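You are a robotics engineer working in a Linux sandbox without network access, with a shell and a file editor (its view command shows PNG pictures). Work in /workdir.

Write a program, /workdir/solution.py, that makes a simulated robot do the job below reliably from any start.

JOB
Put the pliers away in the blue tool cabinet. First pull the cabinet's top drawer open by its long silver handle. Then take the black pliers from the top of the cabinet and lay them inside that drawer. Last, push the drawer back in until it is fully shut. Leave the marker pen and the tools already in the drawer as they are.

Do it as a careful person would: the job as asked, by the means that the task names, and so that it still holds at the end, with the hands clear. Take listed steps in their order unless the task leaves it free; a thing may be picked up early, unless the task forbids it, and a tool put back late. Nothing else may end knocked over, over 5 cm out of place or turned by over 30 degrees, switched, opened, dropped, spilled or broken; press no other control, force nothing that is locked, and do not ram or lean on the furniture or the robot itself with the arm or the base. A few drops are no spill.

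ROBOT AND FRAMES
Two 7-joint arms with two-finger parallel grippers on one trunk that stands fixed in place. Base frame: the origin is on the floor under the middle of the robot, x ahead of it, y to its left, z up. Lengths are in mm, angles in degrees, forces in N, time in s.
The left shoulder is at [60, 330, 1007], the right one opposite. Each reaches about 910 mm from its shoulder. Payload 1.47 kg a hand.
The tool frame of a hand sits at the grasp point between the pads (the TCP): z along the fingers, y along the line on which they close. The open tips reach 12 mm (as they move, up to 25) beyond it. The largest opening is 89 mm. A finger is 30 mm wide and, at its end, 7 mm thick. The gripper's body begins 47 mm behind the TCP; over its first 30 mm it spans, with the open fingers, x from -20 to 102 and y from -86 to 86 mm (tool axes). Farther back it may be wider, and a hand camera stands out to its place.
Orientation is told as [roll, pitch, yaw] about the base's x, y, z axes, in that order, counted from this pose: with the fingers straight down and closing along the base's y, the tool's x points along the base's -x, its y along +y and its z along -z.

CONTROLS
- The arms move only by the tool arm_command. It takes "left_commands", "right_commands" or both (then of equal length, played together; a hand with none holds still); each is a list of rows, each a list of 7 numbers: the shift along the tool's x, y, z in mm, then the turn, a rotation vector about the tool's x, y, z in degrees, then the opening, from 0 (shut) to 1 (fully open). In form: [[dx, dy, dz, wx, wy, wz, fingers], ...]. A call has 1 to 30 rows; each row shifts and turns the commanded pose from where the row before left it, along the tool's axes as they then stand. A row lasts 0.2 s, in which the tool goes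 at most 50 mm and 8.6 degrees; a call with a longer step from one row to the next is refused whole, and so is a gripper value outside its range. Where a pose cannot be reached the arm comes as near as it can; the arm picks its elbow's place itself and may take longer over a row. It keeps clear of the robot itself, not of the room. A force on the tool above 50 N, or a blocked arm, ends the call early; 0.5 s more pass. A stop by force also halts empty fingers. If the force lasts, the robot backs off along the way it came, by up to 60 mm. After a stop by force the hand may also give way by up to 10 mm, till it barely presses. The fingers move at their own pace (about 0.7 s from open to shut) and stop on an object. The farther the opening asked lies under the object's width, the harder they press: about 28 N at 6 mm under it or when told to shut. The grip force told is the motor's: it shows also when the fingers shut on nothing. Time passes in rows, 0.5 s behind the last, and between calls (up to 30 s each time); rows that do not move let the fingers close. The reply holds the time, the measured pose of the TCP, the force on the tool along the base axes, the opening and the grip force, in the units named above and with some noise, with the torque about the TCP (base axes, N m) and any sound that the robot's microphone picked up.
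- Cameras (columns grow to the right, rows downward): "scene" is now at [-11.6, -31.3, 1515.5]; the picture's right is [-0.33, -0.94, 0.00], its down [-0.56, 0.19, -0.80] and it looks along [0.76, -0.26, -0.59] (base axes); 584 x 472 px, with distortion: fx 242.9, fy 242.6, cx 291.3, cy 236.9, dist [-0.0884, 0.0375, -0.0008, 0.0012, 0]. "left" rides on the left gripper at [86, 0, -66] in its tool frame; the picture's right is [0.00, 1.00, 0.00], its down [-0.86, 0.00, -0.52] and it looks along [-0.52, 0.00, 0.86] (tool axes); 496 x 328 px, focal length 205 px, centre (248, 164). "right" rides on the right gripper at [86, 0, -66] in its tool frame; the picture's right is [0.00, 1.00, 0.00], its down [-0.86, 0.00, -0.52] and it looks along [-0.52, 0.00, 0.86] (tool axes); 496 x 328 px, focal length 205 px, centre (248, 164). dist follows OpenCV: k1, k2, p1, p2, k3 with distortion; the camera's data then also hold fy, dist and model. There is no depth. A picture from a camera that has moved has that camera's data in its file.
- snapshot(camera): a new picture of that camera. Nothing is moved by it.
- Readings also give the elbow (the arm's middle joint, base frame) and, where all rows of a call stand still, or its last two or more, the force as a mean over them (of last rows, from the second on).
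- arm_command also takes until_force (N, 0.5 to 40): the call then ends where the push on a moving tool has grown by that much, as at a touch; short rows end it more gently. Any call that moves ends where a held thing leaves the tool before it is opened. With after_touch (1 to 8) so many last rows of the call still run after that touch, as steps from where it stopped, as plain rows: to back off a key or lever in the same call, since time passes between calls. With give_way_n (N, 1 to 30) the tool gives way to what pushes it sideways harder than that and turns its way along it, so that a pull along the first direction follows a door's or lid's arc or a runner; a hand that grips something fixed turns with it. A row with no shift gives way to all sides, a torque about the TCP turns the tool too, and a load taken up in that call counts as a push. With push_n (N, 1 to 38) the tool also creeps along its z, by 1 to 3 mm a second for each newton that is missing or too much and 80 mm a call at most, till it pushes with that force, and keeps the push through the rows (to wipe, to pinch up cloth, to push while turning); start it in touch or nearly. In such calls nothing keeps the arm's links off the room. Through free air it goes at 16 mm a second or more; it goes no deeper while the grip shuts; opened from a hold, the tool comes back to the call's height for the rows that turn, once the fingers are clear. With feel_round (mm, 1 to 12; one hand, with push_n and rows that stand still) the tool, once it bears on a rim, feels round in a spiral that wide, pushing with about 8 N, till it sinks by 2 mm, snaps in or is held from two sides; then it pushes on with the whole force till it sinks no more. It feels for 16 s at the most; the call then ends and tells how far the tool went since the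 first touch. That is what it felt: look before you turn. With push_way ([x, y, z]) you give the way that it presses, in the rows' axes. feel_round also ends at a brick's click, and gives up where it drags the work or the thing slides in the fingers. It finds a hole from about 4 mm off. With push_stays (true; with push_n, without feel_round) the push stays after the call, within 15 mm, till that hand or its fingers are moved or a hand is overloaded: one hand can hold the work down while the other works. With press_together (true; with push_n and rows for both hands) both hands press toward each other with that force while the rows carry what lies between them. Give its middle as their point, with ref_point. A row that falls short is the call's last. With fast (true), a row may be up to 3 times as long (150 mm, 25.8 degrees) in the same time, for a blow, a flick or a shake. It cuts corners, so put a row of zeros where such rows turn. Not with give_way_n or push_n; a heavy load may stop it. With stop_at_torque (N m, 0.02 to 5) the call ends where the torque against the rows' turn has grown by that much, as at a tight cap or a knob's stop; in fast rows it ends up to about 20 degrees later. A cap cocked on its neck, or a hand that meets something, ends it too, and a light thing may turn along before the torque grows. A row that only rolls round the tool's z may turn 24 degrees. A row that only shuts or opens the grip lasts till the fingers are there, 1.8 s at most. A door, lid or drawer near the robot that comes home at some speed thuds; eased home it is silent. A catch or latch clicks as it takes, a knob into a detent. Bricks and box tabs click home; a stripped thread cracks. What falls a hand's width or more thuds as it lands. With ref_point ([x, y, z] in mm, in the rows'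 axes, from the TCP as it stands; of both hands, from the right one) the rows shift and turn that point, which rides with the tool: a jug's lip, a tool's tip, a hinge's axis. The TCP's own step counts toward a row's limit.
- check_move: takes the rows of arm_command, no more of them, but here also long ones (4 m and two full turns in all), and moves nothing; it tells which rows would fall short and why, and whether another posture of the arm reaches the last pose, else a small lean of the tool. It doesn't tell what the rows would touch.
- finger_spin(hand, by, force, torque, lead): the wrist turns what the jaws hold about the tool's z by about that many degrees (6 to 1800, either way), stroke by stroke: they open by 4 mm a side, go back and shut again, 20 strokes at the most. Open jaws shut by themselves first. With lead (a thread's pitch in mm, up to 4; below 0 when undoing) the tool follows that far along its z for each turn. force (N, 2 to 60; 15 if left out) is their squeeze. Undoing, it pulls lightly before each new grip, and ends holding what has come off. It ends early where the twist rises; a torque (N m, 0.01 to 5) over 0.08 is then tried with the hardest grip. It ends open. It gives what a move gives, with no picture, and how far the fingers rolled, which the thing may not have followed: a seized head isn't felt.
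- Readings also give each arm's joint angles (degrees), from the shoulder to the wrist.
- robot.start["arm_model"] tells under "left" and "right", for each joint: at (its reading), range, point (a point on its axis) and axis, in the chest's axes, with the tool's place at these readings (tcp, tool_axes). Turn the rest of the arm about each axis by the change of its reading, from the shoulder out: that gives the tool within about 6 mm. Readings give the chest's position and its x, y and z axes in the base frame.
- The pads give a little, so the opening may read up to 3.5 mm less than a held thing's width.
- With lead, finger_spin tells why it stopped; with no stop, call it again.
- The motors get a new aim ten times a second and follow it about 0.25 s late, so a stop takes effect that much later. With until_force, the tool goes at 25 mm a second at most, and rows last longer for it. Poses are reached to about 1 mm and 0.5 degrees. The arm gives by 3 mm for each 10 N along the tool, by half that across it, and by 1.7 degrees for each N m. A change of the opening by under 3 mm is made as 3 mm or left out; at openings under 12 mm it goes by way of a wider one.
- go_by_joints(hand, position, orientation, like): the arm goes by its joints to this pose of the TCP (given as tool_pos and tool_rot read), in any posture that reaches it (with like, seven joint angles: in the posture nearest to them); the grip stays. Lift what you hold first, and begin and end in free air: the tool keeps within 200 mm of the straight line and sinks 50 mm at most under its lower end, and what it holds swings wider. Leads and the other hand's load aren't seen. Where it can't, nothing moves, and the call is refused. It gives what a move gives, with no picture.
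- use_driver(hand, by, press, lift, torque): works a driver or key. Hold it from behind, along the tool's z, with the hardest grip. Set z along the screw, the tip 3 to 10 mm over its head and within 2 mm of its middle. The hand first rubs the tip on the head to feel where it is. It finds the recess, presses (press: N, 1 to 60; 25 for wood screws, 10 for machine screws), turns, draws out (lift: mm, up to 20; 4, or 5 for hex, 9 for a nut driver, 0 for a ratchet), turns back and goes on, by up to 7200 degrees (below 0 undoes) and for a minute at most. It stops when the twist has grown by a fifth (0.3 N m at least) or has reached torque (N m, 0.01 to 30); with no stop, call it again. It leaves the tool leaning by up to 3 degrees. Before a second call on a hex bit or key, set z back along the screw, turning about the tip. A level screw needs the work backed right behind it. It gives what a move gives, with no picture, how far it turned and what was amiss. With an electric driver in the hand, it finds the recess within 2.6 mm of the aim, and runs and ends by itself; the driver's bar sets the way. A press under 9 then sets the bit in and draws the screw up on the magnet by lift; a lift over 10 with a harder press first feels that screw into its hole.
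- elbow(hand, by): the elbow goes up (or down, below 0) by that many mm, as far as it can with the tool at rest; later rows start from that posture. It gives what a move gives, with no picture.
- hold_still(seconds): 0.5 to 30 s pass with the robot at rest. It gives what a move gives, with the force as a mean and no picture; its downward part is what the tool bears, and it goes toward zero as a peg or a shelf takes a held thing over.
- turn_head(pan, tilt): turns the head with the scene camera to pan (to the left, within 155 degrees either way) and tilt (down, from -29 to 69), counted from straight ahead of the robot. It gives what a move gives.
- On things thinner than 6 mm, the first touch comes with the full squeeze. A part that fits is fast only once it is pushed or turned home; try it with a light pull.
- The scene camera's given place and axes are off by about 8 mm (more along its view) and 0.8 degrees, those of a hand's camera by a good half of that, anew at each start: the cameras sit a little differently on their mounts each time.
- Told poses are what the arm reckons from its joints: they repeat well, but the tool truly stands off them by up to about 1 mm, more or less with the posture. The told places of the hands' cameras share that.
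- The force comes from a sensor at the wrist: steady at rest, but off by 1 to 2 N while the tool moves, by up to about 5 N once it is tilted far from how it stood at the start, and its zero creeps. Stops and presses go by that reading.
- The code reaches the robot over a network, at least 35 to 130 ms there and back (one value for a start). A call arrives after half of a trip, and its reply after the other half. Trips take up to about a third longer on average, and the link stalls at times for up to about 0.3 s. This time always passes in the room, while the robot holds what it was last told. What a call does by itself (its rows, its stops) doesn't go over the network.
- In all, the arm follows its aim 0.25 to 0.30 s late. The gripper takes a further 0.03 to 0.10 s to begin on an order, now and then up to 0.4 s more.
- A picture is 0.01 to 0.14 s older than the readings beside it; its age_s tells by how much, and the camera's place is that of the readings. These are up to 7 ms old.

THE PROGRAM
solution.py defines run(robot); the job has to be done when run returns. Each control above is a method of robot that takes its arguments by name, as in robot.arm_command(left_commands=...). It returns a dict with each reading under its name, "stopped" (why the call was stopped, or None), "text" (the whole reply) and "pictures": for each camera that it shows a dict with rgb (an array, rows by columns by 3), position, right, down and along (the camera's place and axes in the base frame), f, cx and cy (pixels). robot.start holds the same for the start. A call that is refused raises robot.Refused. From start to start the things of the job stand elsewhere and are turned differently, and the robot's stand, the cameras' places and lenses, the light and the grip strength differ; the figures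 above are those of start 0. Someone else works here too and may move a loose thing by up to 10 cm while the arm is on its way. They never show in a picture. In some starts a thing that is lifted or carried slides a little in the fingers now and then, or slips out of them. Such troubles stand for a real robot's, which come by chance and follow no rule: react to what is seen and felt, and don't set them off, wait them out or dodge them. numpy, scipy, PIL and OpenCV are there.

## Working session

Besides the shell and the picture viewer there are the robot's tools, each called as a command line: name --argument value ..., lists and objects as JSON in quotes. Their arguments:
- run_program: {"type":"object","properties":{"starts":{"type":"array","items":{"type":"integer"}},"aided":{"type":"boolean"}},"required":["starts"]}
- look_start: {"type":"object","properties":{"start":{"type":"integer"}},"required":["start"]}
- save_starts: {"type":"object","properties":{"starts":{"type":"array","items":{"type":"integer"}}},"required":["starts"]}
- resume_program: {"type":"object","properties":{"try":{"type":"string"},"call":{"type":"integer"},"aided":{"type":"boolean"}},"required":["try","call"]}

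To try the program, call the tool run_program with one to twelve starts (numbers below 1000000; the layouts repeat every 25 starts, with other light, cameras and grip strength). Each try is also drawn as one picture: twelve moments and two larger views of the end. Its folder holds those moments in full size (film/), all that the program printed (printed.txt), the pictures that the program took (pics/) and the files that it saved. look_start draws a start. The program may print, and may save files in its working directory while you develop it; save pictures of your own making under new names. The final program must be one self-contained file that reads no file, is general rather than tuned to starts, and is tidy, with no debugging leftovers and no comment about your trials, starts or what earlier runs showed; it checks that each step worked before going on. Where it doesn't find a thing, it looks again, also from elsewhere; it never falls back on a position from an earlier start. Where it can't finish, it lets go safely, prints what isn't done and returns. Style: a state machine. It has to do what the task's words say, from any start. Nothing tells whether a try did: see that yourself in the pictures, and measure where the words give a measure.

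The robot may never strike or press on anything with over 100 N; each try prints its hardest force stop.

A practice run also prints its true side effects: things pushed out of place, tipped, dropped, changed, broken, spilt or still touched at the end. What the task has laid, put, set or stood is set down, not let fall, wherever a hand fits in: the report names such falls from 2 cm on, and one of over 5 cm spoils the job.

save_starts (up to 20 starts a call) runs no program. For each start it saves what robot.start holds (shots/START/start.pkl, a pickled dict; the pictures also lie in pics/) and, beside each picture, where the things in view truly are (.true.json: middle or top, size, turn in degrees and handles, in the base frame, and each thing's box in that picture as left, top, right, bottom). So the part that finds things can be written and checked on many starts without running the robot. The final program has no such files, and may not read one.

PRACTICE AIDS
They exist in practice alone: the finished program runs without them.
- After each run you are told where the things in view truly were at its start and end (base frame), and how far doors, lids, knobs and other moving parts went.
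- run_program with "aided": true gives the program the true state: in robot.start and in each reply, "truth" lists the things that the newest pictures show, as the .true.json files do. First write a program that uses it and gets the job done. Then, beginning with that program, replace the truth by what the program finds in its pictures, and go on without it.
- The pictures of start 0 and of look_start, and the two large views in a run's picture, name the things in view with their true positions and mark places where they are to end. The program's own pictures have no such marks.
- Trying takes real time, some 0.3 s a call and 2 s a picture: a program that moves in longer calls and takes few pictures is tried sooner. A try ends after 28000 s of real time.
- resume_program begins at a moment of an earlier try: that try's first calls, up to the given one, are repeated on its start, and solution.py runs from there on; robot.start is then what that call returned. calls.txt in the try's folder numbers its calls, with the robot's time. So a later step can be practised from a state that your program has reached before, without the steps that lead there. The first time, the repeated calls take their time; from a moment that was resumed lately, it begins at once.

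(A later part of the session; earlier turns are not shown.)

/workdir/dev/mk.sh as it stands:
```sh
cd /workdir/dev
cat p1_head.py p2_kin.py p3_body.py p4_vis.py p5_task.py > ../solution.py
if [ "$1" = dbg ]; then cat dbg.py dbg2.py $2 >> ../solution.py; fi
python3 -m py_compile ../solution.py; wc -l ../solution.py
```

View /tmp/a1.png

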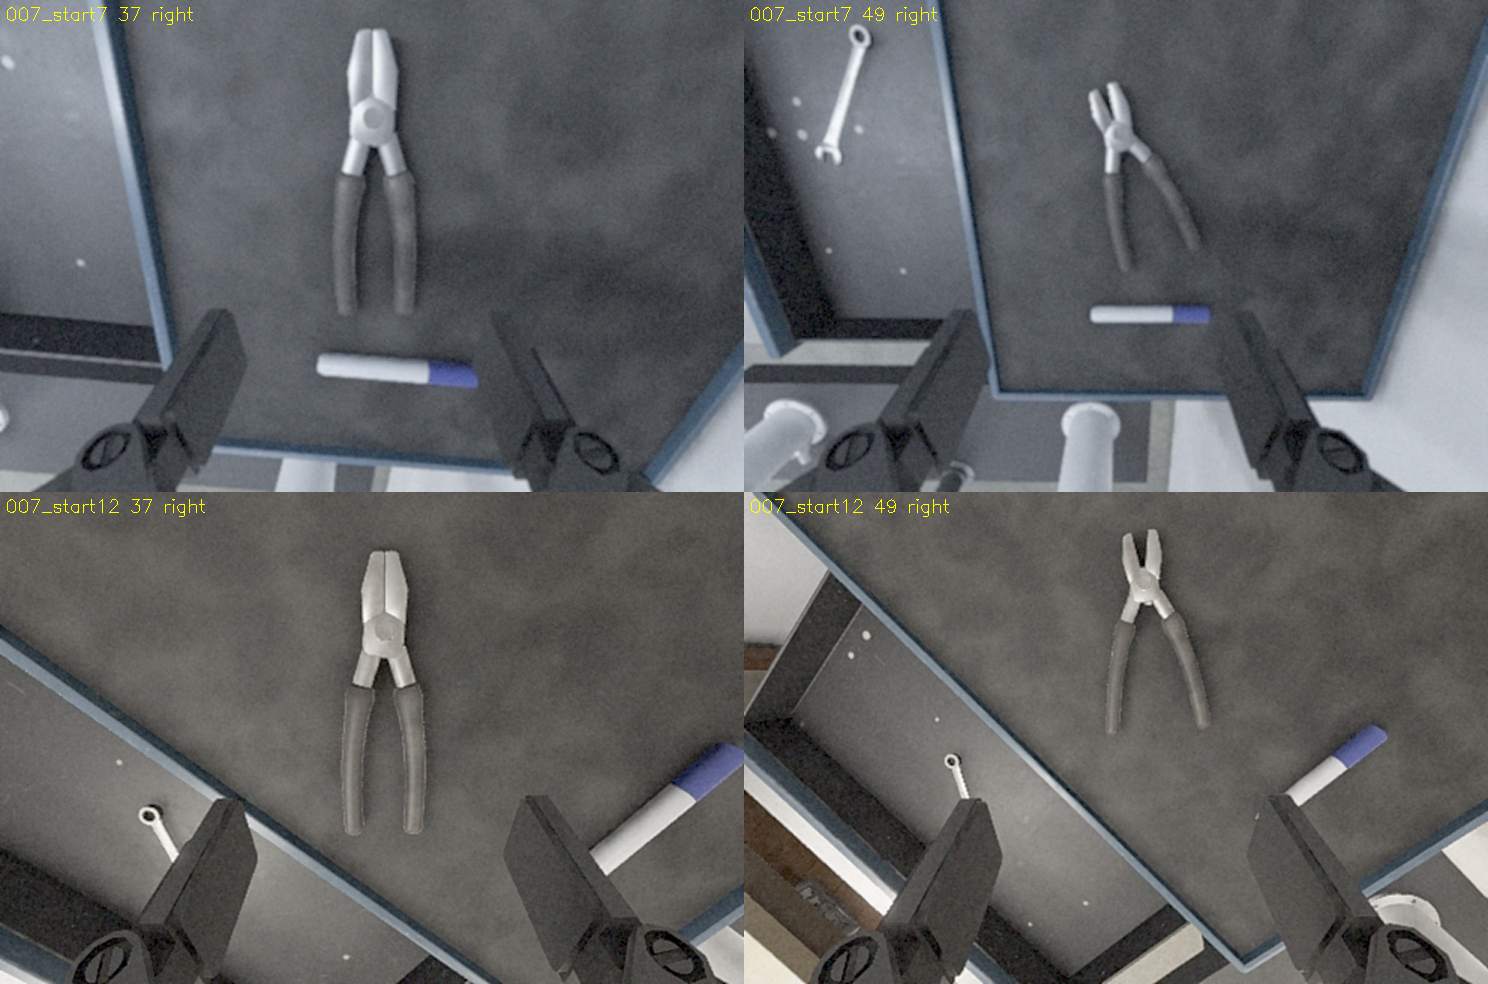

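```bash
cd /workdir/runs; cat > ../dev/sl.sh <<'E'
# short log from first pick on
sed -n "/== ${2:-pick}/,/== ${3:-shut}/p" /workdir/runs/$1/out.txt | grep -v 'lay_plans\|snap' | sed -e 's/ q \[[^]]*\]//' -e "s/, 'cab.*//" -e 's/the force on the tool changed.*/TOUCH/' | awk '!(/ go_ / && / w 8[0-9]\./)' | cut -c1-150
E
for s in 3 10; do echo ---- $s; sh ../dev/sl.sh 007_start$s; done
```

```text
---- 3
== pick
# begin (1, 1.9, 'left', ([-24.0, -0.0, 28.0], [0.53, -0.0, -0.85], 51, 79), [60, 50, -22, 49, 15, 52, 3]
# find_pliers (0.83, ([-100.7, -134.6], 319.3), 959.0) (0.7s)
   36 arm l t 70.1 [567.1, -254.8, 1070.3] [0.2, 32.0, 139.0] F [0.3, -0.3, -0.3] T [0.04, 0.01, 0.0] w 78.9 0.0   
   37 arm l t 70.9 [566.9, -255.6, 1070.0] [0.2, 31.9, 139.0] F [0.4, -0.1, -0.1] T [0.01, 0.03, -0.01] w 78.9 0.0   
   38 arm l t 75.2 [585.5, -270.9, 985.7] [-0.5, 32.2, 139.0] F [0.4, -0.4, -0.1] T [0.06, 0.04, 0.0] w 78.9 0.1   
   39 arm l t 76.9 [585.6, -270.9, 982.3] [-0.4, 32.2, 139.1] F [0.4, 0.2, 0.9] T [0.01, 0.08, -0.03] w 78.9 0.2  row 6 (left hand): TOUCH
   40 arm l t 77.9 [585.2, -271.3, 989.0] [-0.6, 32.2, 139.1] F [0.6, -0.2, -0.1] T [0.03, 0.06, -0.02] w 78.9 0.0   
   41 arm l t 79.3 [585.3, -271.3, 989.2] [-0.6, 32.2, 139.0] F [0.8, -0.1, 0.0] T [0.06, 0.03, -0.01] w 56.8 0.3   
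   42 arm l t 81.0 [585.2, -270.6, 989.6] [-0.7, 32.3, 139.1] F [2.4, 1.3, 1.8] T [0.03, 0.04, 0.0] w 53.5 27.5   
   43 arm l t 83.0 [584.8, -271.5, 1028.0] [-0.4, 32.2, 139.0] F [0.1, -0.3, -0.1] T [0.02, 0.0, 0.0] w 0.0 22.5  row 4 (left hand): the held thing le
Trying to take the pliers: they slipped out as they were lifted.
== find
   44 go_ l t 86.1 [541.4, -226.3, 1156.4] [-0.1, 27.8, 135.0] F [0.1, -0.3, 0.0] T [0.05, 0.0, 0.01] w 0.0 22.3 dq 1  
# begin (624, 1.9, 'left', None, [56, 43, -19, 34, 13, 76, 1]
   45 arm l t 88.5 [542.0, -225.2, 1157.6] [-0.1, 27.8, 135.0] F [0.4, -0.3, 0.0] T [0.05, 0.05, 0.0] w 88.8 0.2   
# find_pliers (0.85, ([-105.1, -126.6], 314.6), 959.0) (0.6s)
== pick
# begin (1, 1.7, 'left', ([-24.0, -0.0, 28.0], [0.53, -0.0, -0.85], 51, 79), [58, 46, -17, 56, 14, 48, -2]
# find_pliers (0.84, ([-105.6, -126.6], 314.6), 959.0) (0.9s)
   49 arm l t 97.0 [565.0, -244.4, 1070.4] [0.0, 31.7, 134.2] F [0.4, -0.2, -0.3] T [0.01, 0.03, -0.02] w 78.9 0.0   
   50 arm l t 97.8 [564.9, -244.8, 1069.9] [0.2, 32.4, 134.8] F [0.4, 0.0, -0.2] T [0.0, 0.04, -0.03] w 78.9 0.0   
   51 arm l t 101.9 [581.5, -262.1, 985.8] [0.0, 32.2, 133.9] F [0.7, -0.6, 0.0] T [0.07, 0.07, -0.02] w 78.9 0.0   
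   52 arm l t 103.4 [581.1, -261.9, 981.9] [0.0, 32.1, 133.9] F [0.5, -0.2, 0.1] T [0.0, 0.06, -0.02] w 78.9 0.7  row 5 (left hand): TOUCH
   53 arm l t 104.4 [580.7, -261.8, 988.7] [0.0, 32.1, 133.9] F [0.7, -0.4, -0.5] T [0.03, 0.06, -0.03] w 78.9 0.0   
   54 arm l t 105.6 [581.1, -261.5, 988.7] [-0.1, 32.1, 133.9] F [1.3, 0.5, -0.3] T [0.03, 0.01, -0.03] w 56.8 1.2   
   55 arm l t 106.8 [581.0, -261.9, 989.1] [-0.3, 32.1, 133.8] F [1.2, -0.1, -0.3] T [0.01, 0.07, -0.01] w 53.5 27.8   
   56 arm l t 108.4 [581.4, -261.5, 1026.0] [-0.3, 32.0, 133.8] F [0.5, -0.3, -2.4] T [0.04, 0.06, -0.02] w 53.5 27.8   
== lay
   57 go_ l t 111.0 [587.8, -236.1, 1026.0] [0.2, 32.0, 137.1] F [0.7, -0.2, -0.8] T [0.01, 0.05, -0.03] w 0.0 22.5 dq 0 ft hand): the held thing left
Trying to lay the pliers in the drawer: they slipped out on the way.
== find
   58 go_ l t 114.5 [536.6, -217.8, 1156.4] [-0.1, 27.9, 135.0] F [0.7, 0.0, -0.2] T [0.0, 0.08, -0.04] w 0.0 22.9 dq 1  
# begin (657, 1.1, 'left', None, [57, 37, -17, 44, 10, 72, 1]
   59 arm l t 116.8 [536.7, -217.7, 1158.1] [-0.1, 27.9, 135.0] F [0.7, 0.3, -0.7] T [-0.07, 0.06, -0.06] w 88.8 0.1   
# find_pliers (0.84, ([-112.9, -104.4], 326.2), 959.0) (1.0s)
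== pick
# begin (1, 2.7, 'left', ([-21.0, -0.0, 28.0], [0.41, -0.0, -0.91], 51, 79), [57, 51, -17, 41, 8, 65, 13]
# find_pliers (0.81, ([-112.6, -105.1], 326.3), 959.0) (0.9s)
   63 arm l t 124.7 [558.2, -234.5, 1072.6] [0.0, 23.9, 145.7] F [0.2, 0.2, -0.4] T [-0.03, 0.0, -0.03] w 78.9 0.1   
   64 arm l t 125.5 [559.2, -235.9, 1072.6] [0.0, 23.9, 146.2] F [0.2, 0.2, -0.4] T [-0.03, 0.01, -0.03] w 78.9 0.1   
   65 arm l t 129.7 [574.0, -246.2, 984.4] [0.0, 23.9, 146.2] F [0.4, 0.2, -0.1] T [-0.02, 0.05, -0.03] w 78.9 0.1   
   66 arm l t 131.5 [573.8, -245.9, 981.0] [0.0, 24.1, 146.2] F [0.5, 0.1, 0.7] T [-0.01, 0.04, -0.04] w 79.2 0.7  row 6 (left hand): TOUCH
   67 arm l t 132.5 [573.5, -246.2, 988.6] [0.0, 24.1, 146.2] F [1.0, 0.2, -0.4] T [-0.04, 0.12, -0.05] w 78.9 0.1   
   68 arm l t 133.7 [573.8, -245.9, 988.6] [0.0, 24.1, 146.2] F [1.1, 0.9, -0.3] T [-0.01, 0.07, -0.05] w 57.1 0.6   
   69 arm l t 135.5 [574.0, -245.5, 989.2] [0.0, 24.1, 146.2] F [0.9, 0.0, 1.8] T [-0.03, 0.01, -0.02] w 53.5 27.8   
   70 arm l t 137.7 [573.8, -245.7, 1026.7] [0.0, 24.2, 146.2] F [0.5, 0.0, -0.6] T [-0.01, 0.03, -0.02] w 0.0 22.5  row 4 (left hand): the held thing
Trying to take the pliers: they slipped out as they were lifted.
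== find
   71 go_ l t 141.0 [529.8, -196.9, 1156.8] [0.0, 27.9, 135.1] F [0.5, -0.1, -0.5] T [-0.01, 0.05, -0.03] w 0.0 23.0 dq 1  
# begin (702, 1.1, 'left', None, [57, 29, -14, 57, 7, 66, 0]
   72 arm l t 143.8 [529.8, -195.9, 1157.6] [0.0, 27.9, 135.1] F [0.4, -0.3, -0.3] T [0.03, 0.04, 0.0] w 88.4 0.1   
# find_pliers (0.83, ([-124.4, -106.8], 338.9), 959.0) (0.6s)
== pick
# begin (1, 1.7, 'left', ([-24.0, -0.0, 28.0], [0.53, -0.0, -0.85], 51, 79), [64, 42, -19, 60, -4, 51, 34]
# find_pliers (0.8, ([-123.6, -109.0], 338.9), 959.0) (0.9s)
   76 arm l t 152.3 [534.5, -242.0, 1070.1] [0.1, 32.2, 158.8] F [0.7, 0.0, -0.2] T [0.0, 0.07, -0.03] w 78.5 0.1   
   77 arm l t 153.1 [535.9, -243.7, 1069.9] [-0.1, 31.9, 158.3] F [0.9, 0.0, -0.2] T [-0.01, 0.1, -0.03] w 78.5 0.0   
   78 arm l t 157.4 [557.0, -252.5, 985.3] [-0.1, 32.0, 158.4] F [0.9, 0.3, -0.3] T [-0.05, 0.09, -0.06] w 78.5 0.1   
   79 arm l t 159.2 [557.1, -252.7, 982.1] [0.0, 31.9, 158.4] F [0.9, 0.2, 0.6] T [-0.06, 0.11, -0.04] w 78.9 0.2  row 6 (left hand): TOUCH
   80 arm l t 160.2 [556.9, -252.4, 988.4] [-0.1, 32.0, 158.4] F [0.9, 0.1, 0.0] T [0.0, 0.11, -0.04] w 78.5 0.0   
   81 arm l t 161.4 [557.1, -252.2, 988.6] [-0.2, 32.0, 158.4] F [1.0, 0.6, 0.3] T [0.01, 0.04, -0.04] w 56.8 0.8   
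   82 arm l t 163.1 [557.2, -252.3, 988.9] [-0.4, 32.0, 158.4] F [1.0, 1.3, -0.2] T [0.03, 0.05, 0.0] w 53.5 27.9   
   83 arm l t 164.6 [556.5, -252.3, 1026.6] [-0.3, 31.9, 158.4] F [1.0, 0.1, -2.2] T [0.0, 0.14, -0.04] w 53.5 27.9   
== lay
   84 go_ l t 166.9 [559.0, -224.9, 1026.9] [-0.3, 31.9, 158.3] F [0.8, 0.4, -2.2] T [-0.04, 0.11, -0.07] w 53.1 26.3 dq 0  
   85 go_ l t 168.0 [563.1, -169.5, 1026.5] [-0.3, 32.0, 158.3] F [0.7, 0.1, -2.5] T [-0.01, 0.07, -0.04] w 52.5 24.2 dq 1  
   86 go_ l t 169.1 [567.2, -115.0, 1026.2] [-0.3, 32.0, 158.4] F [0.9, 0.4, -1.9] T [-0.02, 0.13, -0.05] w 52.5 24.1 dq 1  
   87 go_ l t 170.0 [571.4, -60.8, 1026.0] [-0.1, 32.1, 158.4] F [1.0, 0.0, -2.1] T [-0.01, 0.14, -0.04] w 52.5 24.1 dq 1  
   88 arm l t 176.1 [572.3, -59.8, 890.7] [0.0, 32.0, 158.5] F [0.8, 0.0, -2.2] T [0.01, 0.1, -0.03] w 52.5 23.7   
   89 arm l t 178.2 [572.9, -60.5, 882.7] [0.1, 32.2, 158.5] F [0.9, 0.4, -0.6] T [-0.11, 0.07, -0.07] w 52.5 24.1  row 8 (left hand): TOUCH
# lower 0.8000000000001819 (0.0s)
   90 arm l t 179.4 [572.9, -60.5, 882.7] [0.1, 32.2, 158.5] F [1.0, 0.4, -0.3] T [-0.05, 0.11, -0.07] w 68.0 0.1   
   91 arm l t 180.7 [572.8, -60.2, 904.5] [0.1, 32.1, 158.5] F [0.8, 0.2, -0.1] T [-0.03, 0.1, -0.05] w 68.0 0.0   
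   92 arm l t 182.7 [573.4, -60.1, 1026.3] [0.1, 32.1, 158.5] F [0.8, 0.1, -0.1] T [-0.02, 0.09, -0.05] w 68.0 0.1   
== check
   93 arm l t 184.1 [573.5, -60.1, 1025.8] [0.1, 32.2, 158.5] F [0.9, 0.2, -0.3] T [-0.02, 0.08, -0.06] w 88.8 0.0   
# find_pliers (0.82, ([-117.7, 84.8], 337.6), 852.0) (0.5s)
== shut_drawer
---- 10
== pick
# begin (1, 1.6, 'right', ([-22.0, -0.0, 27.0], [0.28, -0.0, -0.96], 51, 79), [-27, 26, 32, 80, -26, 66, 46]
# find_pliers (0.85, ([15.5, -212.6], 322.6), 959.0) (0.6s)
   41 arm r t 74.7 [692.6, -393.9, 1074.1] [0.2, 16.1, 142.5] F [0.5, 0.9, 0.9] T [-0.12, 0.11, -0.04] w 78.8 0.0   
   42 arm r t 75.5 [694.2, -393.4, 1074.2] [-0.4, 16.0, 142.4] F [0.5, 0.8, 0.9] T [-0.1, 0.1, -0.03] w 78.8 0.1   
   43 arm r t 79.8 [703.7, -402.1, 982.6] [0.2, 16.0, 142.6] F [0.4, 0.9, 0.8] T [-0.12, 0.08, -0.03] w 78.8 0.1   
   44 arm r t 81.5 [703.7, -402.2, 979.6] [0.1, 15.9, 142.6] F [-0.2, 0.6, 1.8] T [-0.06, 0.05, -0.02] w 78.8 0.0  row 6 (right hand): TOUCH
   45 arm r t 82.5 [703.5, -402.2, 986.9] [0.1, 16.0, 142.6] F [0.4, 1.0, 0.7] T [-0.14, 0.09, -0.05] w 78.8 0.0   
   46 arm r t 83.8 [703.5, -402.4, 986.8] [0.2, 16.0, 142.6] F [0.1, 0.2, 0.7] T [-0.08, 0.11, -0.04] w 57.2 0.0   
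   47 arm r t 85.5 [703.5, -402.3, 987.2] [0.3, 16.0, 142.5] F [0.0, -0.5, 1.1] T [-0.09, 0.12, -0.09] w 54.4 27.9   
   48 arm r t 87.0 [703.7, -401.9, 1024.7] [0.3, 15.9, 142.5] F [0.2, 0.8, -1.1] T [-0.08, 0.09, -0.04] w 54.4 27.5   
== lay
   49 go_ r t 88.7 [685.0, -360.4, 1023.8] [0.1, 16.1, 145.4] F [0.3, 0.2, -1.5] T [-0.01, 0.1, -0.03] w 54.4 28.2 dq 0  
   50 go_ r t 90.2 [648.1, -277.7, 1024.7] [0.0, 16.2, 151.0] F [0.7, 0.6, 1.0] T [-0.09, 0.13, -0.04] w 0.0 20.9 dq 1 ght hand): the held thing left 
Trying to lay the pliers in the drawer: they slipped out on the way.
== find
   51 go_ r t 92.0 [659.8, -353.9, 1158.7] [0.1, 27.7, 135.1] F [0.7, 1.1, 1.7] T [-0.07, 0.16, -0.09] w 0.0 21.3 dq 2  
# begin (293, 1.1, 'right', None, [-18, 12, 28, 80, -29, 73, 58]
   52 arm r t 93.5 [659.8, -353.1, 1157.9] [-0.2, 27.8, 134.9] F [0.7, 1.1, 1.3] T [-0.09, 0.16, -0.09] w 88.9 0.2   
# find_pliers (0.83, ([-25.4, -117.9], 334.9), 959.0) (0.7s)
== pick
# begin (1, 0.8, 'right', ([-23.0, -0.0, 25.0], [0.14, -0.0, -0.99], 51, 79), [-20, 21, 29, 86, -15, 70, 36]
# find_pliers (0.86, ([-27.3, -120.4], 334.7), 959.0) (0.7s)
   56 arm r t 101.6 [653.6, -306.8, 1074.2] [0.0, 7.8, 154.6] F [0.4, 0.3, 0.4] T [-0.04, 0.07, -0.01] w 78.8 0.0   
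   57 arm r t 102.4 [652.2, -310.3, 1073.5] [0.0, 8.3, 154.6] F [0.1, 0.5, 0.6] T [-0.08, 0.03, -0.01] w 78.8 0.2   
   58 arm r t 106.7 [657.0, -312.1, 982.5] [0.1, 7.9, 154.9] F [0.6, 0.5, 0.6] T [-0.07, 0.1, -0.02] w 78.8 0.0   
   59 arm r t 108.5 [657.6, -312.3, 978.0] [0.0, 7.9, 154.9] F [0.2, 0.3, 1.3] T [-0.03, 0.08, -0.01] w 78.8 0.3  row 6 (right hand): TOUCH
   60 arm r t 109.5 [656.9, -312.3, 985.7] [0.1, 7.9, 154.9] F [0.2, 0.7, 0.5] T [-0.1, 0.04, -0.02] w 78.8 0.1   
   61 arm r t 110.9 [656.9, -312.6, 985.8] [0.1, 7.9, 154.9] F [-0.2, -0.7, 0.9] T [-0.09, 0.08, 0.0] w 56.9 1.3   
   62 arm r t 112.7 [657.1, -312.1, 986.1] [0.2, 7.9, 154.9] F [0.3, -0.2, 0.4] T [-0.04, 0.05, 0.0] w 54.7 27.7   
   63 arm r t 114.1 [657.3, -312.1, 1023.3] [0.2, 7.8, 154.9] F [0.3, 0.6, -1.7] T [-0.06, 0.08, -0.01] w 54.7 27.9   
== lay
   64 go_ r t 116.3 [644.6, -284.0, 1023.2] [0.1, 8.1, 157.9] F [0.4, 0.7, -1.6] T [-0.08, 0.1, -0.02] w 54.7 27.4 dq 0  
   65 go_ r t 118.0 [621.0, -230.4, 1023.1] [-0.1, 7.9, 163.5] F [0.7, 0.4, -1.8] T [-0.06, 0.15, -0.02] w 54.7 27.7 dq 1  
   66 go_ r t 119.0 [597.0, -172.5, 1023.3] [-0.2, 7.9, 169.3] F [0.6, 0.5, -1.1] T [-0.05, 0.14, -0.02] w 54.7 27.6 dq 1  
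   67 go_ r t 120.0 [573.2, -117.5, 1023.7] [0.1, 8.0, 174.8] F [0.1, 1.1, -1.8] T [-0.13, 0.06, -0.01] w 54.7 28.1 dq 2  
   68 arm r t 126.9 [572.2, -115.6, 887.2] [-0.2, 8.0, 174.7] F [0.1, 0.2, -1.5] T [-0.04, 0.07, 0.0] w 54.7 27.7   
   69 arm r t 129.1 [572.9, -116.2, 878.7] [0.0, 8.1, 174.7] F [0.4, 0.5, -1.7] T [-0.07, 0.1, -0.01] w 54.7 27.5  row 8 (right hand): TOUCH
# lower -0.39999999999997726 (0.0s)
   70 arm r t 130.3 [573.0, -116.2, 878.7] [0.0, 8.2, 174.7] F [0.4, 0.6, 0.3] T [-0.09, 0.06, -0.02] w 70.9 0.1   
   71 arm r t 131.5 [573.4, -116.0, 900.2] [0.0, 8.1, 174.6] F [0.6, 0.3, 0.4] T [-0.06, 0.09, -0.01] w 70.9 0.2   
   72 arm r t 134.3 [572.8, -116.0, 1023.4] [0.0, 8.1, 174.7] F [0.3, 0.5, 0.3] T [-0.07, 0.05, -0.01] w 70.9 0.1   
== check
   73 arm r t 135.5 [572.8, -116.0, 1023.4] [0.0, 8.1, 175.2] F [0.7, 0.4, 0.4] T [-0.05, 0.11, -0.02] w 88.9 0.0   
# find_pliers (0.83, ([-108.5, 86.6], 352.3), 852.0) (0.8s)
== shut_drawer
```

```bash
cd /workdir/runs; for s in 0 11 8; do echo ---- $s; sh ../dev/sl.sh 007_start$s | grep -v ' w [78][0-9]\.' | cut -c1-135; done
```

```text
---- 0
== pick
== nudge
# begin (11, 2.6, 'right', None, [-20, 27, 20, 79, -41, 63, 72]
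# find_pliers (0.71, ([-26.8, -345.8], 244.8), 959.0) (1.0s)
   41 arm r t 85.8 [792.6, -512.7, 1040.3] [-0.1, 32.1, 119.7] F [0.8, -0.7, -0.3] T [0.07, 0.1, -0.04] w 0.0 22.9   
   42 arm r t 87.3 [795.6, -512.6, 1039.2] [-0.1, 32.1, 119.7] F [0.9, -0.8, -0.3] T [0.07, 0.11, -0.04] w 0.0 22.4   
   43 arm r t 89.9 [795.5, -514.0, 991.0] [0.0, 32.0, 119.3] F [0.8, -0.6, -0.4] T [0.07, 0.09, -0.04] w 0.0 22.8   
   44 arm r t 93.7 [721.3, -479.2, 990.4] [0.0, 32.0, 119.4] F [1.2, -1.1, -0.5] T [0.1, 0.06, -0.02] w 0.0 22.8   
   45 arm r t 94.5 [728.7, -483.0, 990.6] [0.0, 32.0, 119.3] F [0.7, -0.9, -0.5] T [0.07, 0.08, -0.02] w 0.0 23.1   
   46 arm r t 95.7 [728.6, -482.6, 1039.8] [0.0, 31.9, 119.4] F [0.8, -0.9, -0.7] T [0.06, 0.08, -0.03] w 0.0 22.5   
== find
   47 go_ r t 97.4 [683.6, -462.0, 1091.7] [-0.7, 41.0, 127.1] F [1.0, -1.5, -0.3] T [0.14, 0.1, 0.0] w 0.0 22.1 dq 3  
   48 go_ r t 98.6 [620.1, -443.9, 1115.1] [-0.2, 48.0, 134.8] F [0.8, -1.7, -0.3] T [0.14, 0.06, 0.05] w 0.0 22.7 dq 5  
# begin (157, 3.5, 'right', None, [-19, -7, 15, 116, -46, 40, 69]
# find_pliers (0.87, ([-40.3, -346.7], 291.0), 959.0) (0.8s)
== pick
# begin (1, 2.1, 'right', ([-24.0, -0.0, 28.0], [0.53, -0.0, -0.85], 51, 79), [-23, 28, 19, 79, -42, 64, 78]
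# find_pliers (0.87, ([-38.8, -346.6], 290.2), 959.0) (1.0s)
   59 arm r t 117.2 [706.1, -526.7, 989.1] [0.2, 32.0, 109.6] F [-0.9, -1.1, 0.2] T [0.08, 0.14, -0.04] w 57.1 1.0   
   60 arm r t 118.4 [706.1, -526.5, 989.4] [-0.1, 32.0, 109.8] F [1.0, -1.4, 2.0] T [0.08, 0.21, -0.07] w 54.0 27.7   
   61 arm r t 119.8 [705.2, -526.7, 1027.0] [-0.2, 31.9, 109.7] F [1.0, -0.6, -2.9] T [0.05, 0.12, -0.07] w 54.0 27.6   
== lay
   62 go_ r t 121.3 [700.4, -502.4, 1027.0] [-0.1, 31.8, 112.0] F [0.7, -0.9, -2.5] T [0.1, 0.1, -0.03] w 54.0 27.8 dq 0  
   63 go_ r t 122.4 [681.6, -403.8, 1026.3] [0.1, 31.7, 121.9] F [0.4, -1.5, -2.6] T [0.16, 0.06, 0.03] w 54.0 28.0 dq 1  
   64 go_ r t 123.4 [662.8, -303.5, 1027.2] [0.0, 32.1, 130.8] F [0.2, -0.3, -2.5] T [0.06, 0.04, 0.01] w 54.0 27.6 dq 2  
   65 go_ r t 124.4 [643.0, -204.4, 1027.3] [0.1, 32.1, 140.4] F [0.5, -0.2, -2.4] T [0.07, 0.08, 0.0] w 54.0 27.5 dq 3  
   66 go_ r t 125.5 [623.8, -106.8, 1026.6] [0.0, 31.8, 150.0] F [0.4, -0.8, -2.4] T [0.11, 0.08, 0.03] w 54.0 27.5 dq 4  
   67 arm r t 131.6 [625.1, -108.2, 890.3] [-0.1, 32.2, 149.8] F [0.8, -0.9, -2.1] T [0.14, 0.13, 0.03] w 54.0 27.6   
   68 arm r t 133.7 [625.7, -108.6, 881.4] [0.0, 32.2, 149.8] F [0.4, -1.2, -0.4] T [0.08, 0.09, 0.03] w 54.0 28.1  row 8 (right hand):
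# lower -1.0 (0.0s)
   69 arm r t 134.9 [625.7, -108.6, 881.4] [0.0, 32.2, 149.8] F [0.8, -0.5, -0.2] T [0.06, 0.09, 0.0] w 69.9 0.1   
   70 arm r t 136.1 [625.7, -108.9, 903.2] [0.0, 32.2, 149.8] F [0.4, -0.8, -0.6] T [0.09, 0.01, 0.04] w 69.9 0.0   
   71 arm r t 138.0 [625.0, -108.4, 1026.7] [0.0, 32.1, 149.8] F [0.5, -0.8, -0.5] T [0.09, 0.03, 0.02] w 69.9 0.1   
== check
# find_pliers (0.82, ([-105.1, 84.8], 328.7), 852.0) (0.5s)
== shut_drawer
---- 11
== pick
== nudge
# begin (12, 3.4, 'right', None, [31, 25, -23, 86, 5, 39, 10]
# find_pliers (0.73, ([106.0, -135.0], 266.6), 959.0) (0.6s)
   37 arm r t 89.1 [835.8, -203.6, 1040.2] [0.1, 32.0, 179.6] F [0.1, -0.4, 0.6] T [0.02, 0.04, 0.02] w 0.0 23.1   
   38 arm r t 90.9 [833.0, -199.9, 1039.8] [0.1, 31.9, -180.0] F [0.2, -0.4, 0.6] T [0.02, 0.05, 0.02] w 0.0 22.7   
   39 arm r t 93.6 [832.4, -201.1, 989.5] [0.1, 31.9, -180.0] F [0.2, -0.4, 0.4] T [0.01, 0.03, 0.01] w 0.0 22.5   
   40 arm r t 97.6 [750.1, -195.9, 989.8] [0.1, 31.9, -180.0] F [0.4, -0.5, 0.5] T [0.03, 0.07, 0.02] w 0.0 22.4   
   41 arm r t 98.5 [758.6, -195.9, 990.5] [0.0, 32.0, -180.0] F [0.3, -0.6, 0.7] T [0.04, 0.06, 0.03] w 0.0 22.2   
   42 arm r t 99.9 [758.0, -196.7, 1040.0] [0.1, 32.0, -180.0] F [0.2, -0.4, 0.3] T [0.01, 0.03, 0.01] w 0.0 22.9   
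== find
   43 go_ r t 102.5 [718.8, -138.3, 1158.0] [0.0, 28.0, 180.0] F [0.2, -0.5, 0.7] T [0.04, 0.06, 0.02] w 0.0 22.6 dq 1  
# begin (259, 1.1, 'right', None, [33, 25, -22, 64, 2, 65, 15]
# find_pliers (0.81, ([104.7, -136.2], 214.4), 959.0) (0.6s)
== pick
# begin (1, 2.5, 'right', ([-26.0, -0.0, 28.0], [-0.53, 0.0, -0.85], 51, 79), [32, 58, -54, 44, 63, 66, -40]
# find_pliers (0.78, ([102.3, -137.2], 214.3), 959.0) (0.7s)
   54 arm r t 122.7 [823.3, -127.3, 988.7] [0.1, 31.9, -146.0] F [0.4, -0.2, 1.1] T [0.01, 0.08, 0.02] w 56.8 0.5   
   55 arm r t 124.6 [823.0, -127.0, 989.1] [0.0, 31.9, -146.0] F [1.6, -0.1, 3.2] T [0.0, 0.11, 0.01] w 52.8 27.8   
   56 arm r t 126.1 [823.0, -127.7, 1026.0] [0.0, 31.9, -146.0] F [0.7, -0.4, -1.4] T [0.0, 0.07, 0.01] w 52.0 25.4   
== lay
   57 go_ r t 128.1 [781.4, -91.8, 1026.1] [0.0, 32.3, -134.7] F [0.7, -0.2, -1.1] T [-0.04, 0.07, 0.01] w 52.0 25.3 dq 1  
   58 go_ r t 129.3 [697.0, -18.0, 1026.4] [0.1, 32.1, -111.8] F [1.0, -0.5, -1.1] T [0.0, 0.1, 0.04] w 52.0 25.8 dq 3  
   59 go_ r t 130.5 [614.0, 56.2, 1026.3] [-0.1, 32.1, -88.6] F [1.2, -0.3, -1.4] T [0.02, 0.11, 0.04] w 52.0 25.3 dq 5  
   60 go_ r t 131.6 [530.1, 129.0, 1026.1] [0.0, 32.1, -65.8] F [0.5, -0.4, -1.8] T [0.06, 0.05, 0.0] w 52.0 25.9 dq 6  
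   61 arm r t 137.8 [530.6, 128.7, 889.7] [0.0, 32.1, -66.0] F [0.7, -0.3, -1.4] T [0.04, 0.04, 0.01] w 52.0 25.4   
   62 arm r t 139.7 [530.9, 129.0, 883.8] [0.0, 32.0, -66.0] F [0.3, -0.5, 0.5] T [0.02, -0.01, -0.01] w 52.0 25.7  row 6 (right hand):
# lower 1.6999999999999318 (0.0s)
   63 arm r t 141.0 [530.9, 129.1, 883.8] [0.0, 32.0, -65.9] F [0.7, -0.3, 0.3] T [0.04, 0.05, 0.01] w 67.6 0.0   
   64 arm r t 142.4 [530.3, 129.1, 906.3] [0.1, 32.0, -66.0] F [0.6, -0.3, 0.4] T [0.04, 0.05, 0.01] w 67.6 0.1   
   65 arm r t 144.3 [530.0, 129.9, 1025.4] [0.0, 32.0, -66.0] F [0.7, -0.4, 0.3] T [0.04, 0.05, 0.01] w 67.6 0.0   
== check
# find_pliers (0.83, ([-158.1, 110.5], 292.3), 852.0) (0.5s)
== shut_drawer
---- 8
== pick
# begin (1, 4.4, 'right', ([-18.0, -0.0, 27.0], [-0.74, 0.0, -0.67], 51, 79), [-48, 20, 17, 106, -21, 8, 16]
# find_pliers (0.81, ([91.0, -330.1], 148.4), 959.0) (0.6s)
   44 arm r t 88.7 [658.8, -691.5, 987.5] [-0.1, 48.0, 148.5] F [0.8, -0.6, 1.3] T [0.15, 0.22, 0.0] w 56.8 0.0   
   45 arm r t 90.0 [658.3, -691.6, 987.8] [0.0, 48.0, 148.4] F [0.2, -2.0, 1.5] T [0.1, 0.18, -0.02] w 54.0 27.6   
   46 arm r t 91.4 [659.0, -691.4, 1026.9] [0.0, 48.0, 148.4] F [0.8, -0.6, 0.9] T [0.12, 0.19, 0.0] w 53.2 0.0   
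== lay
   47 go_ r t 93.8 [659.0, -690.6, 1025.8] [0.0, 48.1, 148.4] F [0.3, -0.8, 1.6] T [0.17, 0.2, 0.04] w 0.0 22.3 dq 12 ght hand): the he
Trying to lay the pliers in the drawer: they slipped out on the way.
== find
   48 go_ r t 97.0 [653.2, -492.2, 1103.9] [23.7, 22.8, -160.6] F [0.4, -0.2, 0.8] T [0.05, 0.13, -0.01] w 0.0 22.2 dq 1  
   49 go_ r t 98.9 [586.2, -582.1, 1143.3] [29.5, 17.7, -170.6] F [-0.2, -1.0, 0.5] T [0.16, 0.02, 0.06] w 0.0 22.4 dq 2  
# begin (222, 3.3, 'right', None, [-40, -1, 20, 102, -21, 52, -16]
# find_pliers (0.86, ([91.2, -327.8], 150.5), 959.0) (0.6s)
== pick
# begin (1, 4.2, 'right', ([-18.0, -0.0, 27.0], [-0.74, 0.0, -0.67], 51, 79), [-43, 18, 12, 107, -9, 7, 5]
# find_pliers (0.82, ([90.3, -330.0], 149.8), 959.0) (1.0s)
   59 arm r t 119.0 [658.7, -690.2, 987.3] [-0.4, 47.7, 149.6] F [0.5, -1.6, 1.7] T [0.13, 0.25, 0.0] w 57.2 0.3   
   60 arm r t 120.8 [658.3, -690.1, 987.6] [-0.3, 47.7, 149.7] F [0.3, -2.1, 1.6] T [0.13, 0.24, 0.01] w 54.0 28.1   
   61 arm r t 122.5 [658.1, -690.3, 1025.7] [-0.2, 47.7, 149.7] F [0.8, -0.9, 1.4] T [0.15, 0.24, 0.01] w 0.0 22.2  row 4 (right hand):
Trying to take the pliers: they slipped out as they were lifted.
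== find
   62 go_ r t 125.1 [584.6, -583.1, 1143.6] [29.3, 17.6, -170.4] F [0.3, -0.7, 0.7] T [0.15, 0.07, 0.01] w 0.0 22.5 dq 0  
# begin (213, 3.4, 'right', None, [-36, -1, 15, 102, -21, 52, -16]
# find_pliers (0.84, ([95.5, -328.1], 154.0), 959.0) (0.9s)
== pick
# begin (4, 5.4, 'right', ([47.0, -4.0, 32.0], [-0.41, 0.14, -0.9], 23, 51), [-36, 14, 8, 99, -13, 44, 3]
# find_pliers (0.87, ([94.9, -330.1], 153.6), 959.0) (0.8s)
   68 arm r t 139.7 [594.3, -641.1, 1077.0] [9.8, 23.9, 158.1] F [0.3, -0.2, 0.7] T [0.06, 0.08, -0.02] w 50.8 0.0   
   69 arm r t 140.5 [592.7, -642.8, 1076.7] [9.8, 23.4, 157.6] F [0.1, -0.1, 0.8] T [0.04, 0.05, -0.02] w 50.8 0.1   
   70 arm r t 144.6 [608.1, -656.0, 995.3] [9.8, 23.8, 157.5] F [0.3, -0.4, 0.7] T [0.08, 0.08, 0.0] w 50.8 0.1   
   71 arm r t 146.5 [607.8, -657.1, 991.5] [9.7, 23.8, 157.6] F [-0.1, -0.1, 1.3] T [0.06, 0.06, 0.0] w 50.8 0.0  row 6 (right hand): T
   72 arm r t 147.4 [607.7, -657.0, 992.4] [9.8, 23.8, 157.6] F [0.1, -0.5, 0.8] T [0.1, 0.07, 0.0] w 50.8 0.1   
   73 arm r t 148.9 [607.8, -657.1, 992.6] [9.8, 23.9, 157.6] F [0.3, -0.2, 0.6] T [0.04, 0.09, -0.02] w 28.8 0.1   
   74 arm r t 150.3 [607.6, -656.6, 994.1] [9.8, 23.9, 157.6] F [-0.2, -1.1, 3.3] T [0.06, 0.07, -0.01] w 0.0 22.9   
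   75 arm r t 151.8 [607.6, -656.2, 992.9] [9.8, 23.9, 157.6] F [0.6, -0.4, 0.5] T [0.07, 0.11, -0.03] w 50.8 0.1   
   76 arm r t 154.1 [594.7, -642.7, 1076.2] [9.8, 23.9, 157.7] F [0.5, -0.4, 0.5] T [0.06, 0.11, -0.03] w 50.8 0.2   
Trying to take the pliers: the fingers did not shut on them.
== find
   77 go_ r t 156.4 [614.9, -526.2, 1130.4] [29.8, 19.6, -169.4] F [0.2, -0.8, 0.7] T [0.14, 0.07, 0.01] w 50.8 0.1 dq 1  
   78 go_ r t 157.4 [589.3, -583.5, 1143.9] [29.4, 17.5, -170.2] F [-0.2, -0.5, 0.4] T [0.07, 0.02, 0.02] w 50.8 0.1 dq 3  
# begin (205, 3.0, 'right', None, [-30, -1, 10, 101, -22, 52, -16]
# find_pliers (0.84, ([91.0, -338.3], 164.4), 959.0) (0.9s)
== pick
# begin (4, 7.7, 'right', ([-18.0, -2.0, 29.0], [-0.74, 0.05, -0.67], 51, 79), [-35, 19, 5, 103, 35, 12, -48]
# find_pliers (0.63, ([89.9, -338.8], 163.5), 959.0) (0.9s)
   89 arm r t 179.7 [659.9, -693.7, 989.1] [6.1, 48.0, 168.4] F [0.7, -1.7, 2.2] T [0.08, 0.33, -0.01] w 56.8 0.5   
   90 arm r t 181.0 [660.6, -693.1, 989.7] [6.2, 48.0, 168.5] F [1.2, -1.2, 1.7] T [0.07, 0.27, -0.02] w 53.6 27.6   
   91 arm r t 182.5 [660.8, -693.3, 1027.1] [6.2, 48.0, 168.5] F [1.1, -0.1, -0.5] T [0.07, 0.26, -0.05] w 53.6 27.7   
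== lay
   92 go_ r t 184.9 [667.9, -647.6, 1028.9] [6.1, 47.7, 172.4] F [0.6, -1.2, 1.5] T [0.15, 0.27, 0.05] w 53.6 0.1 dq 1  
   93 go_ r t 185.7 [668.5, -644.8, 1027.5] [6.1, 47.8, 172.7] F [1.3, -0.2, 1.6] T [0.07, 0.33, -0.05] w 25.6 2.8 dq 6 ght hand): the 
Trying to lay the pliers in the drawer: the arm did not get there.
== lay
   94 go_ r t 187.7 [672.1, -622.5, 1027.0] [6.2, 47.8, 175.0] F [1.1, -0.1, 1.8] T [0.06, 0.32, -0.04] w 0.0 19.6 dq 0  
Trying to lay the pliers in the drawer: they slipped out on the way.
== find
   95 go_ r t 190.6 [583.6, -592.1, 1144.1] [29.3, 17.7, -170.5] F [0.1, -0.7, 0.3] T [0.11, 0.03, 0.02] w 0.0 20.5 dq 3  
# begin (196, 3.6, 'right', None, [-27, -1, 5, 101, -21, 52, -17]
# find_pliers (0.87, ([107.4, -295.5], 162.3), 959.0) (0.9s)
== pick
# begin (1, 4.1, 'right', ([-22.0, -2.0, 30.0], [-0.64, 0.05, -0.76], 51, 79), [-25, 19, -2, 100, 11, 21, -20]
# find_pliers (0.86, ([106.3, -297.1], 162.0), 959.0) (0.7s)
   105 arm r t 209.8 [680.6, -653.8, 989.9] [5.0, 40.2, 165.3] F [0.7, -0.5, 1.5] T [0.05, 0.25, -0.05] w 56.8 0.3   
   106 arm r t 211.1 [680.5, -652.8, 990.6] [5.1, 40.2, 165.3] F [0.8, -0.5, 1.4] T [0.06, 0.24, -0.05] w 54.0 26.9   
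   107 arm r t 212.5 [681.1, -653.3, 1028.0] [5.1, 40.2, 165.3] F [0.6, -0.2, -0.7] T [0.05, 0.18, -0.03] w 54.0 27.6   
== lay
   108 go_ r t 215.2 [684.1, -630.6, 1028.3] [5.1, 40.1, 168.6] F [1.0, -0.4, -0.3] T [0.07, 0.25, -0.01] w 54.0 28.0 dq 0  
   109 go_ r t 217.1 [695.7, -537.3, 1027.0] [5.1, 39.9, -177.1] F [1.1, 0.1, -0.3] T [0.0, 0.29, -0.04] w 54.0 27.2 dq 1  
   110 go_ r t 218.4 [707.5, -441.1, 1028.5] [5.3, 39.9, -162.5] F [1.8, 0.4, -0.1] T [-0.05, 0.37, -0.01] w 54.0 27.1 dq 1  
   111 go_ r t 219.6 [719.6, -346.4, 1028.2] [5.1, 40.1, -148.7] F [1.7, 0.9, -0.5] T [-0.12, 0.3, -0.02] w 54.0 28.2 dq 1  
   112 go_ r t 220.7 [731.2, -252.2, 1028.1] [5.2, 39.8, -134.6] F [1.3, 0.8, -0.2] T [-0.15, 0.27, 0.0] w 54.0 27.9 dq 1  
   113 arm r t 227.7 [733.3, -251.8, 892.2] [5.2, 39.8, -134.6] F [1.8, 0.5, -0.7] T [-0.11, 0.3, 0.06] w 53.2 25.9   
   114 arm r t 229.8 [733.4, -251.7, 884.5] [5.3, 39.8, -134.6] F [1.4, 0.5, 1.7] T [-0.17, 0.29, 0.02] w 53.2 25.7  row 8 (right hand)
# lower 0.8999999999999773 (0.0s)
   115 arm r t 231.1 [733.4, -251.7, 884.5] [5.3, 39.8, -134.6] F [1.6, 0.7, 1.7] T [-0.17, 0.33, 0.03] w 69.6 0.0   
   116 arm r t 232.4 [733.4, -251.8, 906.4] [5.4, 39.8, -134.6] F [1.3, 1.0, 1.8] T [-0.21, 0.3, -0.02] w 69.6 0.0   
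   117 arm r t 234.4 [732.9, -251.9, 1027.9] [5.3, 39.8, -134.6] F [1.6, 0.6, 1.1] T [-0.14, 0.29, 0.02] w 69.6 0.1   
== check
# find_pliers (0.83, ([164.4, 85.1], 223.9), 852.0) (0.7s)
== shut_drawer
```

```bash
cd /workdir/dev; sed -n 40,46p ../runs/007_start7/calls.txt | cut -c1-200; cat > x1.py <<'E'

def _run(robot):
    h='right'
    def tr(r):
        return [{k:v for k,v in t.items() if k not in('box','boxes')} for t in r.get('truth',[]) if t['name']=='pliers']
    print(list(robot.start.keys()))
    print(tr(robot.snapshot(camera=h)))
    for w in (0,):
        r=robot.arm_command(right_commands=[[0]*6+[w/89]]*2)
        print(tr(robot.snapshot(camera=h)))
    r=robot.arm_command(right_commands=[[0,0,-10,0,0,0,0]]*3)
    print(tr(robot.snapshot(camera=h)))
    robot.snapshot(camera='scene')
E
sh mk.sh dbg x1.py
```

```text
40 85.4 s arm_command
41 86.8 s arm_command
42 87.9 s arm_command
43 89.3 s arm_command
44 91.0 s arm_command
45 92.4 s arm_command
46 94.7 s arm_command
1327 ../solution.py
```

resume_program --try "007_start7" --call 43 --aided true

```text
start 7: the program ran to its end; ended at 93 s after 6 calls; force stops 0; side effects: pliers/arm is still touched; picture: runs/008_start7/film.png
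truly, at the start (base frame, mm): top tool cabinet drawer middle [700.0, -367.0, 872.0], slid to 0.0 (shut 0.0, open 375.0); pliers middle [618.0, -396.0, 968.0], turned 7.0 degrees; marker middle [481.0, -413.0, 968.0], turned 0.0 degrees; marker cap middle [481.0, -465.0, 968.0], turned 0.0 degrees
truly, at the end (base frame, mm): top tool cabinet drawer middle [700.0, -60.0, 872.0], slid to 307.8 (shut 0.0, open 375.0); pliers middle [622.0, -416.0, 995.0], turned 27.0 degrees; top tool cabinet drawer inside top [700.0, -149.0, 852.0], turned 180.0 degrees; marker middle [481.0, -413.0, 968.0], turned 0.0 degrees; marker cap middle [481.0, -465.0, 968.0], turned 0.0 degrees; adjustable spanner middle [732.0, -257.0, 860.0], turned 171.0 degrees; second tool cabinet drawer middle [700.0, -367.0, 779.0], slid to 0.0 (shut 0.0, open 375.0); third tool cabinet drawer middle [700.0, -367.0, 685.0], slid to 0.0 (shut 0.0, open 375.0); bottom right fittings cabinet drawer middle [594.0, -614.0, 1282.0], slid to 0.0 (shut 0.0, open 125.0); bottom middle fittings cabinet drawer middle [700.0, -614.0, 1282.0], slid to 0.0 (shut 0.0, open 125.0); spanner middle [703.0, -58.0, 856.0], turned 149.0 degrees; bottom left fittings cabinet drawer middle [806.0, -614.0, 1282.0], slid to 0.0 (shut 0.0, open 125.0); top right fittings cabinet drawer middle [594.0, -614.0, 1363.0], slid to 0.0 (shut 0.0, open 125.0); top middle fittings cabinet drawer middle [700.0, -614.0, 1363.0], slid to 0.0 (shut 0.0, open 125.0); fourth tool cabinet drawer middle [700.0, -367.0, 592.0], slid to 0.0 (shut 0.0, open 375.0)
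truly, parts that move: top tool cabinet drawer slides from 0 (shut) to 375 (open) mm: 0 at the start, 0 to 307.8 on the way, 307.8 at the end; second tool cabinet drawer slides from 0 (shut) to 375 (open) mm: 0 at the start, 0 to 0 on the way, 0 at the end; third tool cabinet drawer slides from 0 (shut) to 375 (open) mm: 0 at the start, 0 to 0 on the way, 0 at the end; fourth tool cabinet drawer slides from 0 (shut) to 375 (open) mm: 0 at the start, 0 to 0 on the way, 0 at the end; bottom right fittings cabinet drawer slides from 0 (shut) to 125 (open) mm: 0 at the start, 0 to 0 on the way, 0 at the end; bottom middle fittings cabinet drawer slides from 0 (shut) to 125 (open) mm: 0 at the start, 0 to 0 on the way, 0 at the end; bottom left fittings cabinet drawer slides from 0 (shut) to 125 (open) mm: 0 at the start, 0 to 0 on the way, 0 at the end; top right fittings cabinet drawer slides from 0 (shut) to 125 (open) mm: 0 at the start, 0 to 0 on the way, 0 at the end
['stopped', 'text', 'time', 'left_tool_pos', 'left_tool_rot', 'left_force', 'left_mean force', 'left_torque', 'left_grip_width', 'left_grip_force', 'left_joint angles', 'left_elbow', 'right_tool_pos', 'right_tool_rot', 'right_force', 'right_mean force', 'right_torque', 'right_grip_width', 'right_grip_force', 'right_joint angles', 'right_elbow', "right joints allow a turn about the tool's z of", 'chest position', 'chest axes', 'head pan, tilt', 'truth', 'pictures', 'arm_model']
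[{'name': 'pliers', 'centre': [606.0, -448.0, 968.0], 'size': [173.0, 40.0, 16.0], 'yaw': 5.0, 'tilt': 1, 'foot_top_z': [958.0, 977.0], 'handles': [[566.0, -444.0, 967.0]]}]
[{'name': 'pliers', 'centre': [627.0, -415.0, 968.0], 'size': [173.0, 40.0, 16.0], 'yaw': 27.0, 'tilt': 1, 'foot_top_z': [959.0, 977.0], 'handles': [[588.0, -427.0, 967.0]]}]
[{'name': 'pliers', 'centre': [622.0, -415.0, 994.0], 'size': [173.0, 40.0, 16.0], 'yaw': 27.0, 'tilt': 1, 'foot_top_z': [985.0, 1003.0], 'handles': [[583.0, -427.0, 994.0]]}]
```

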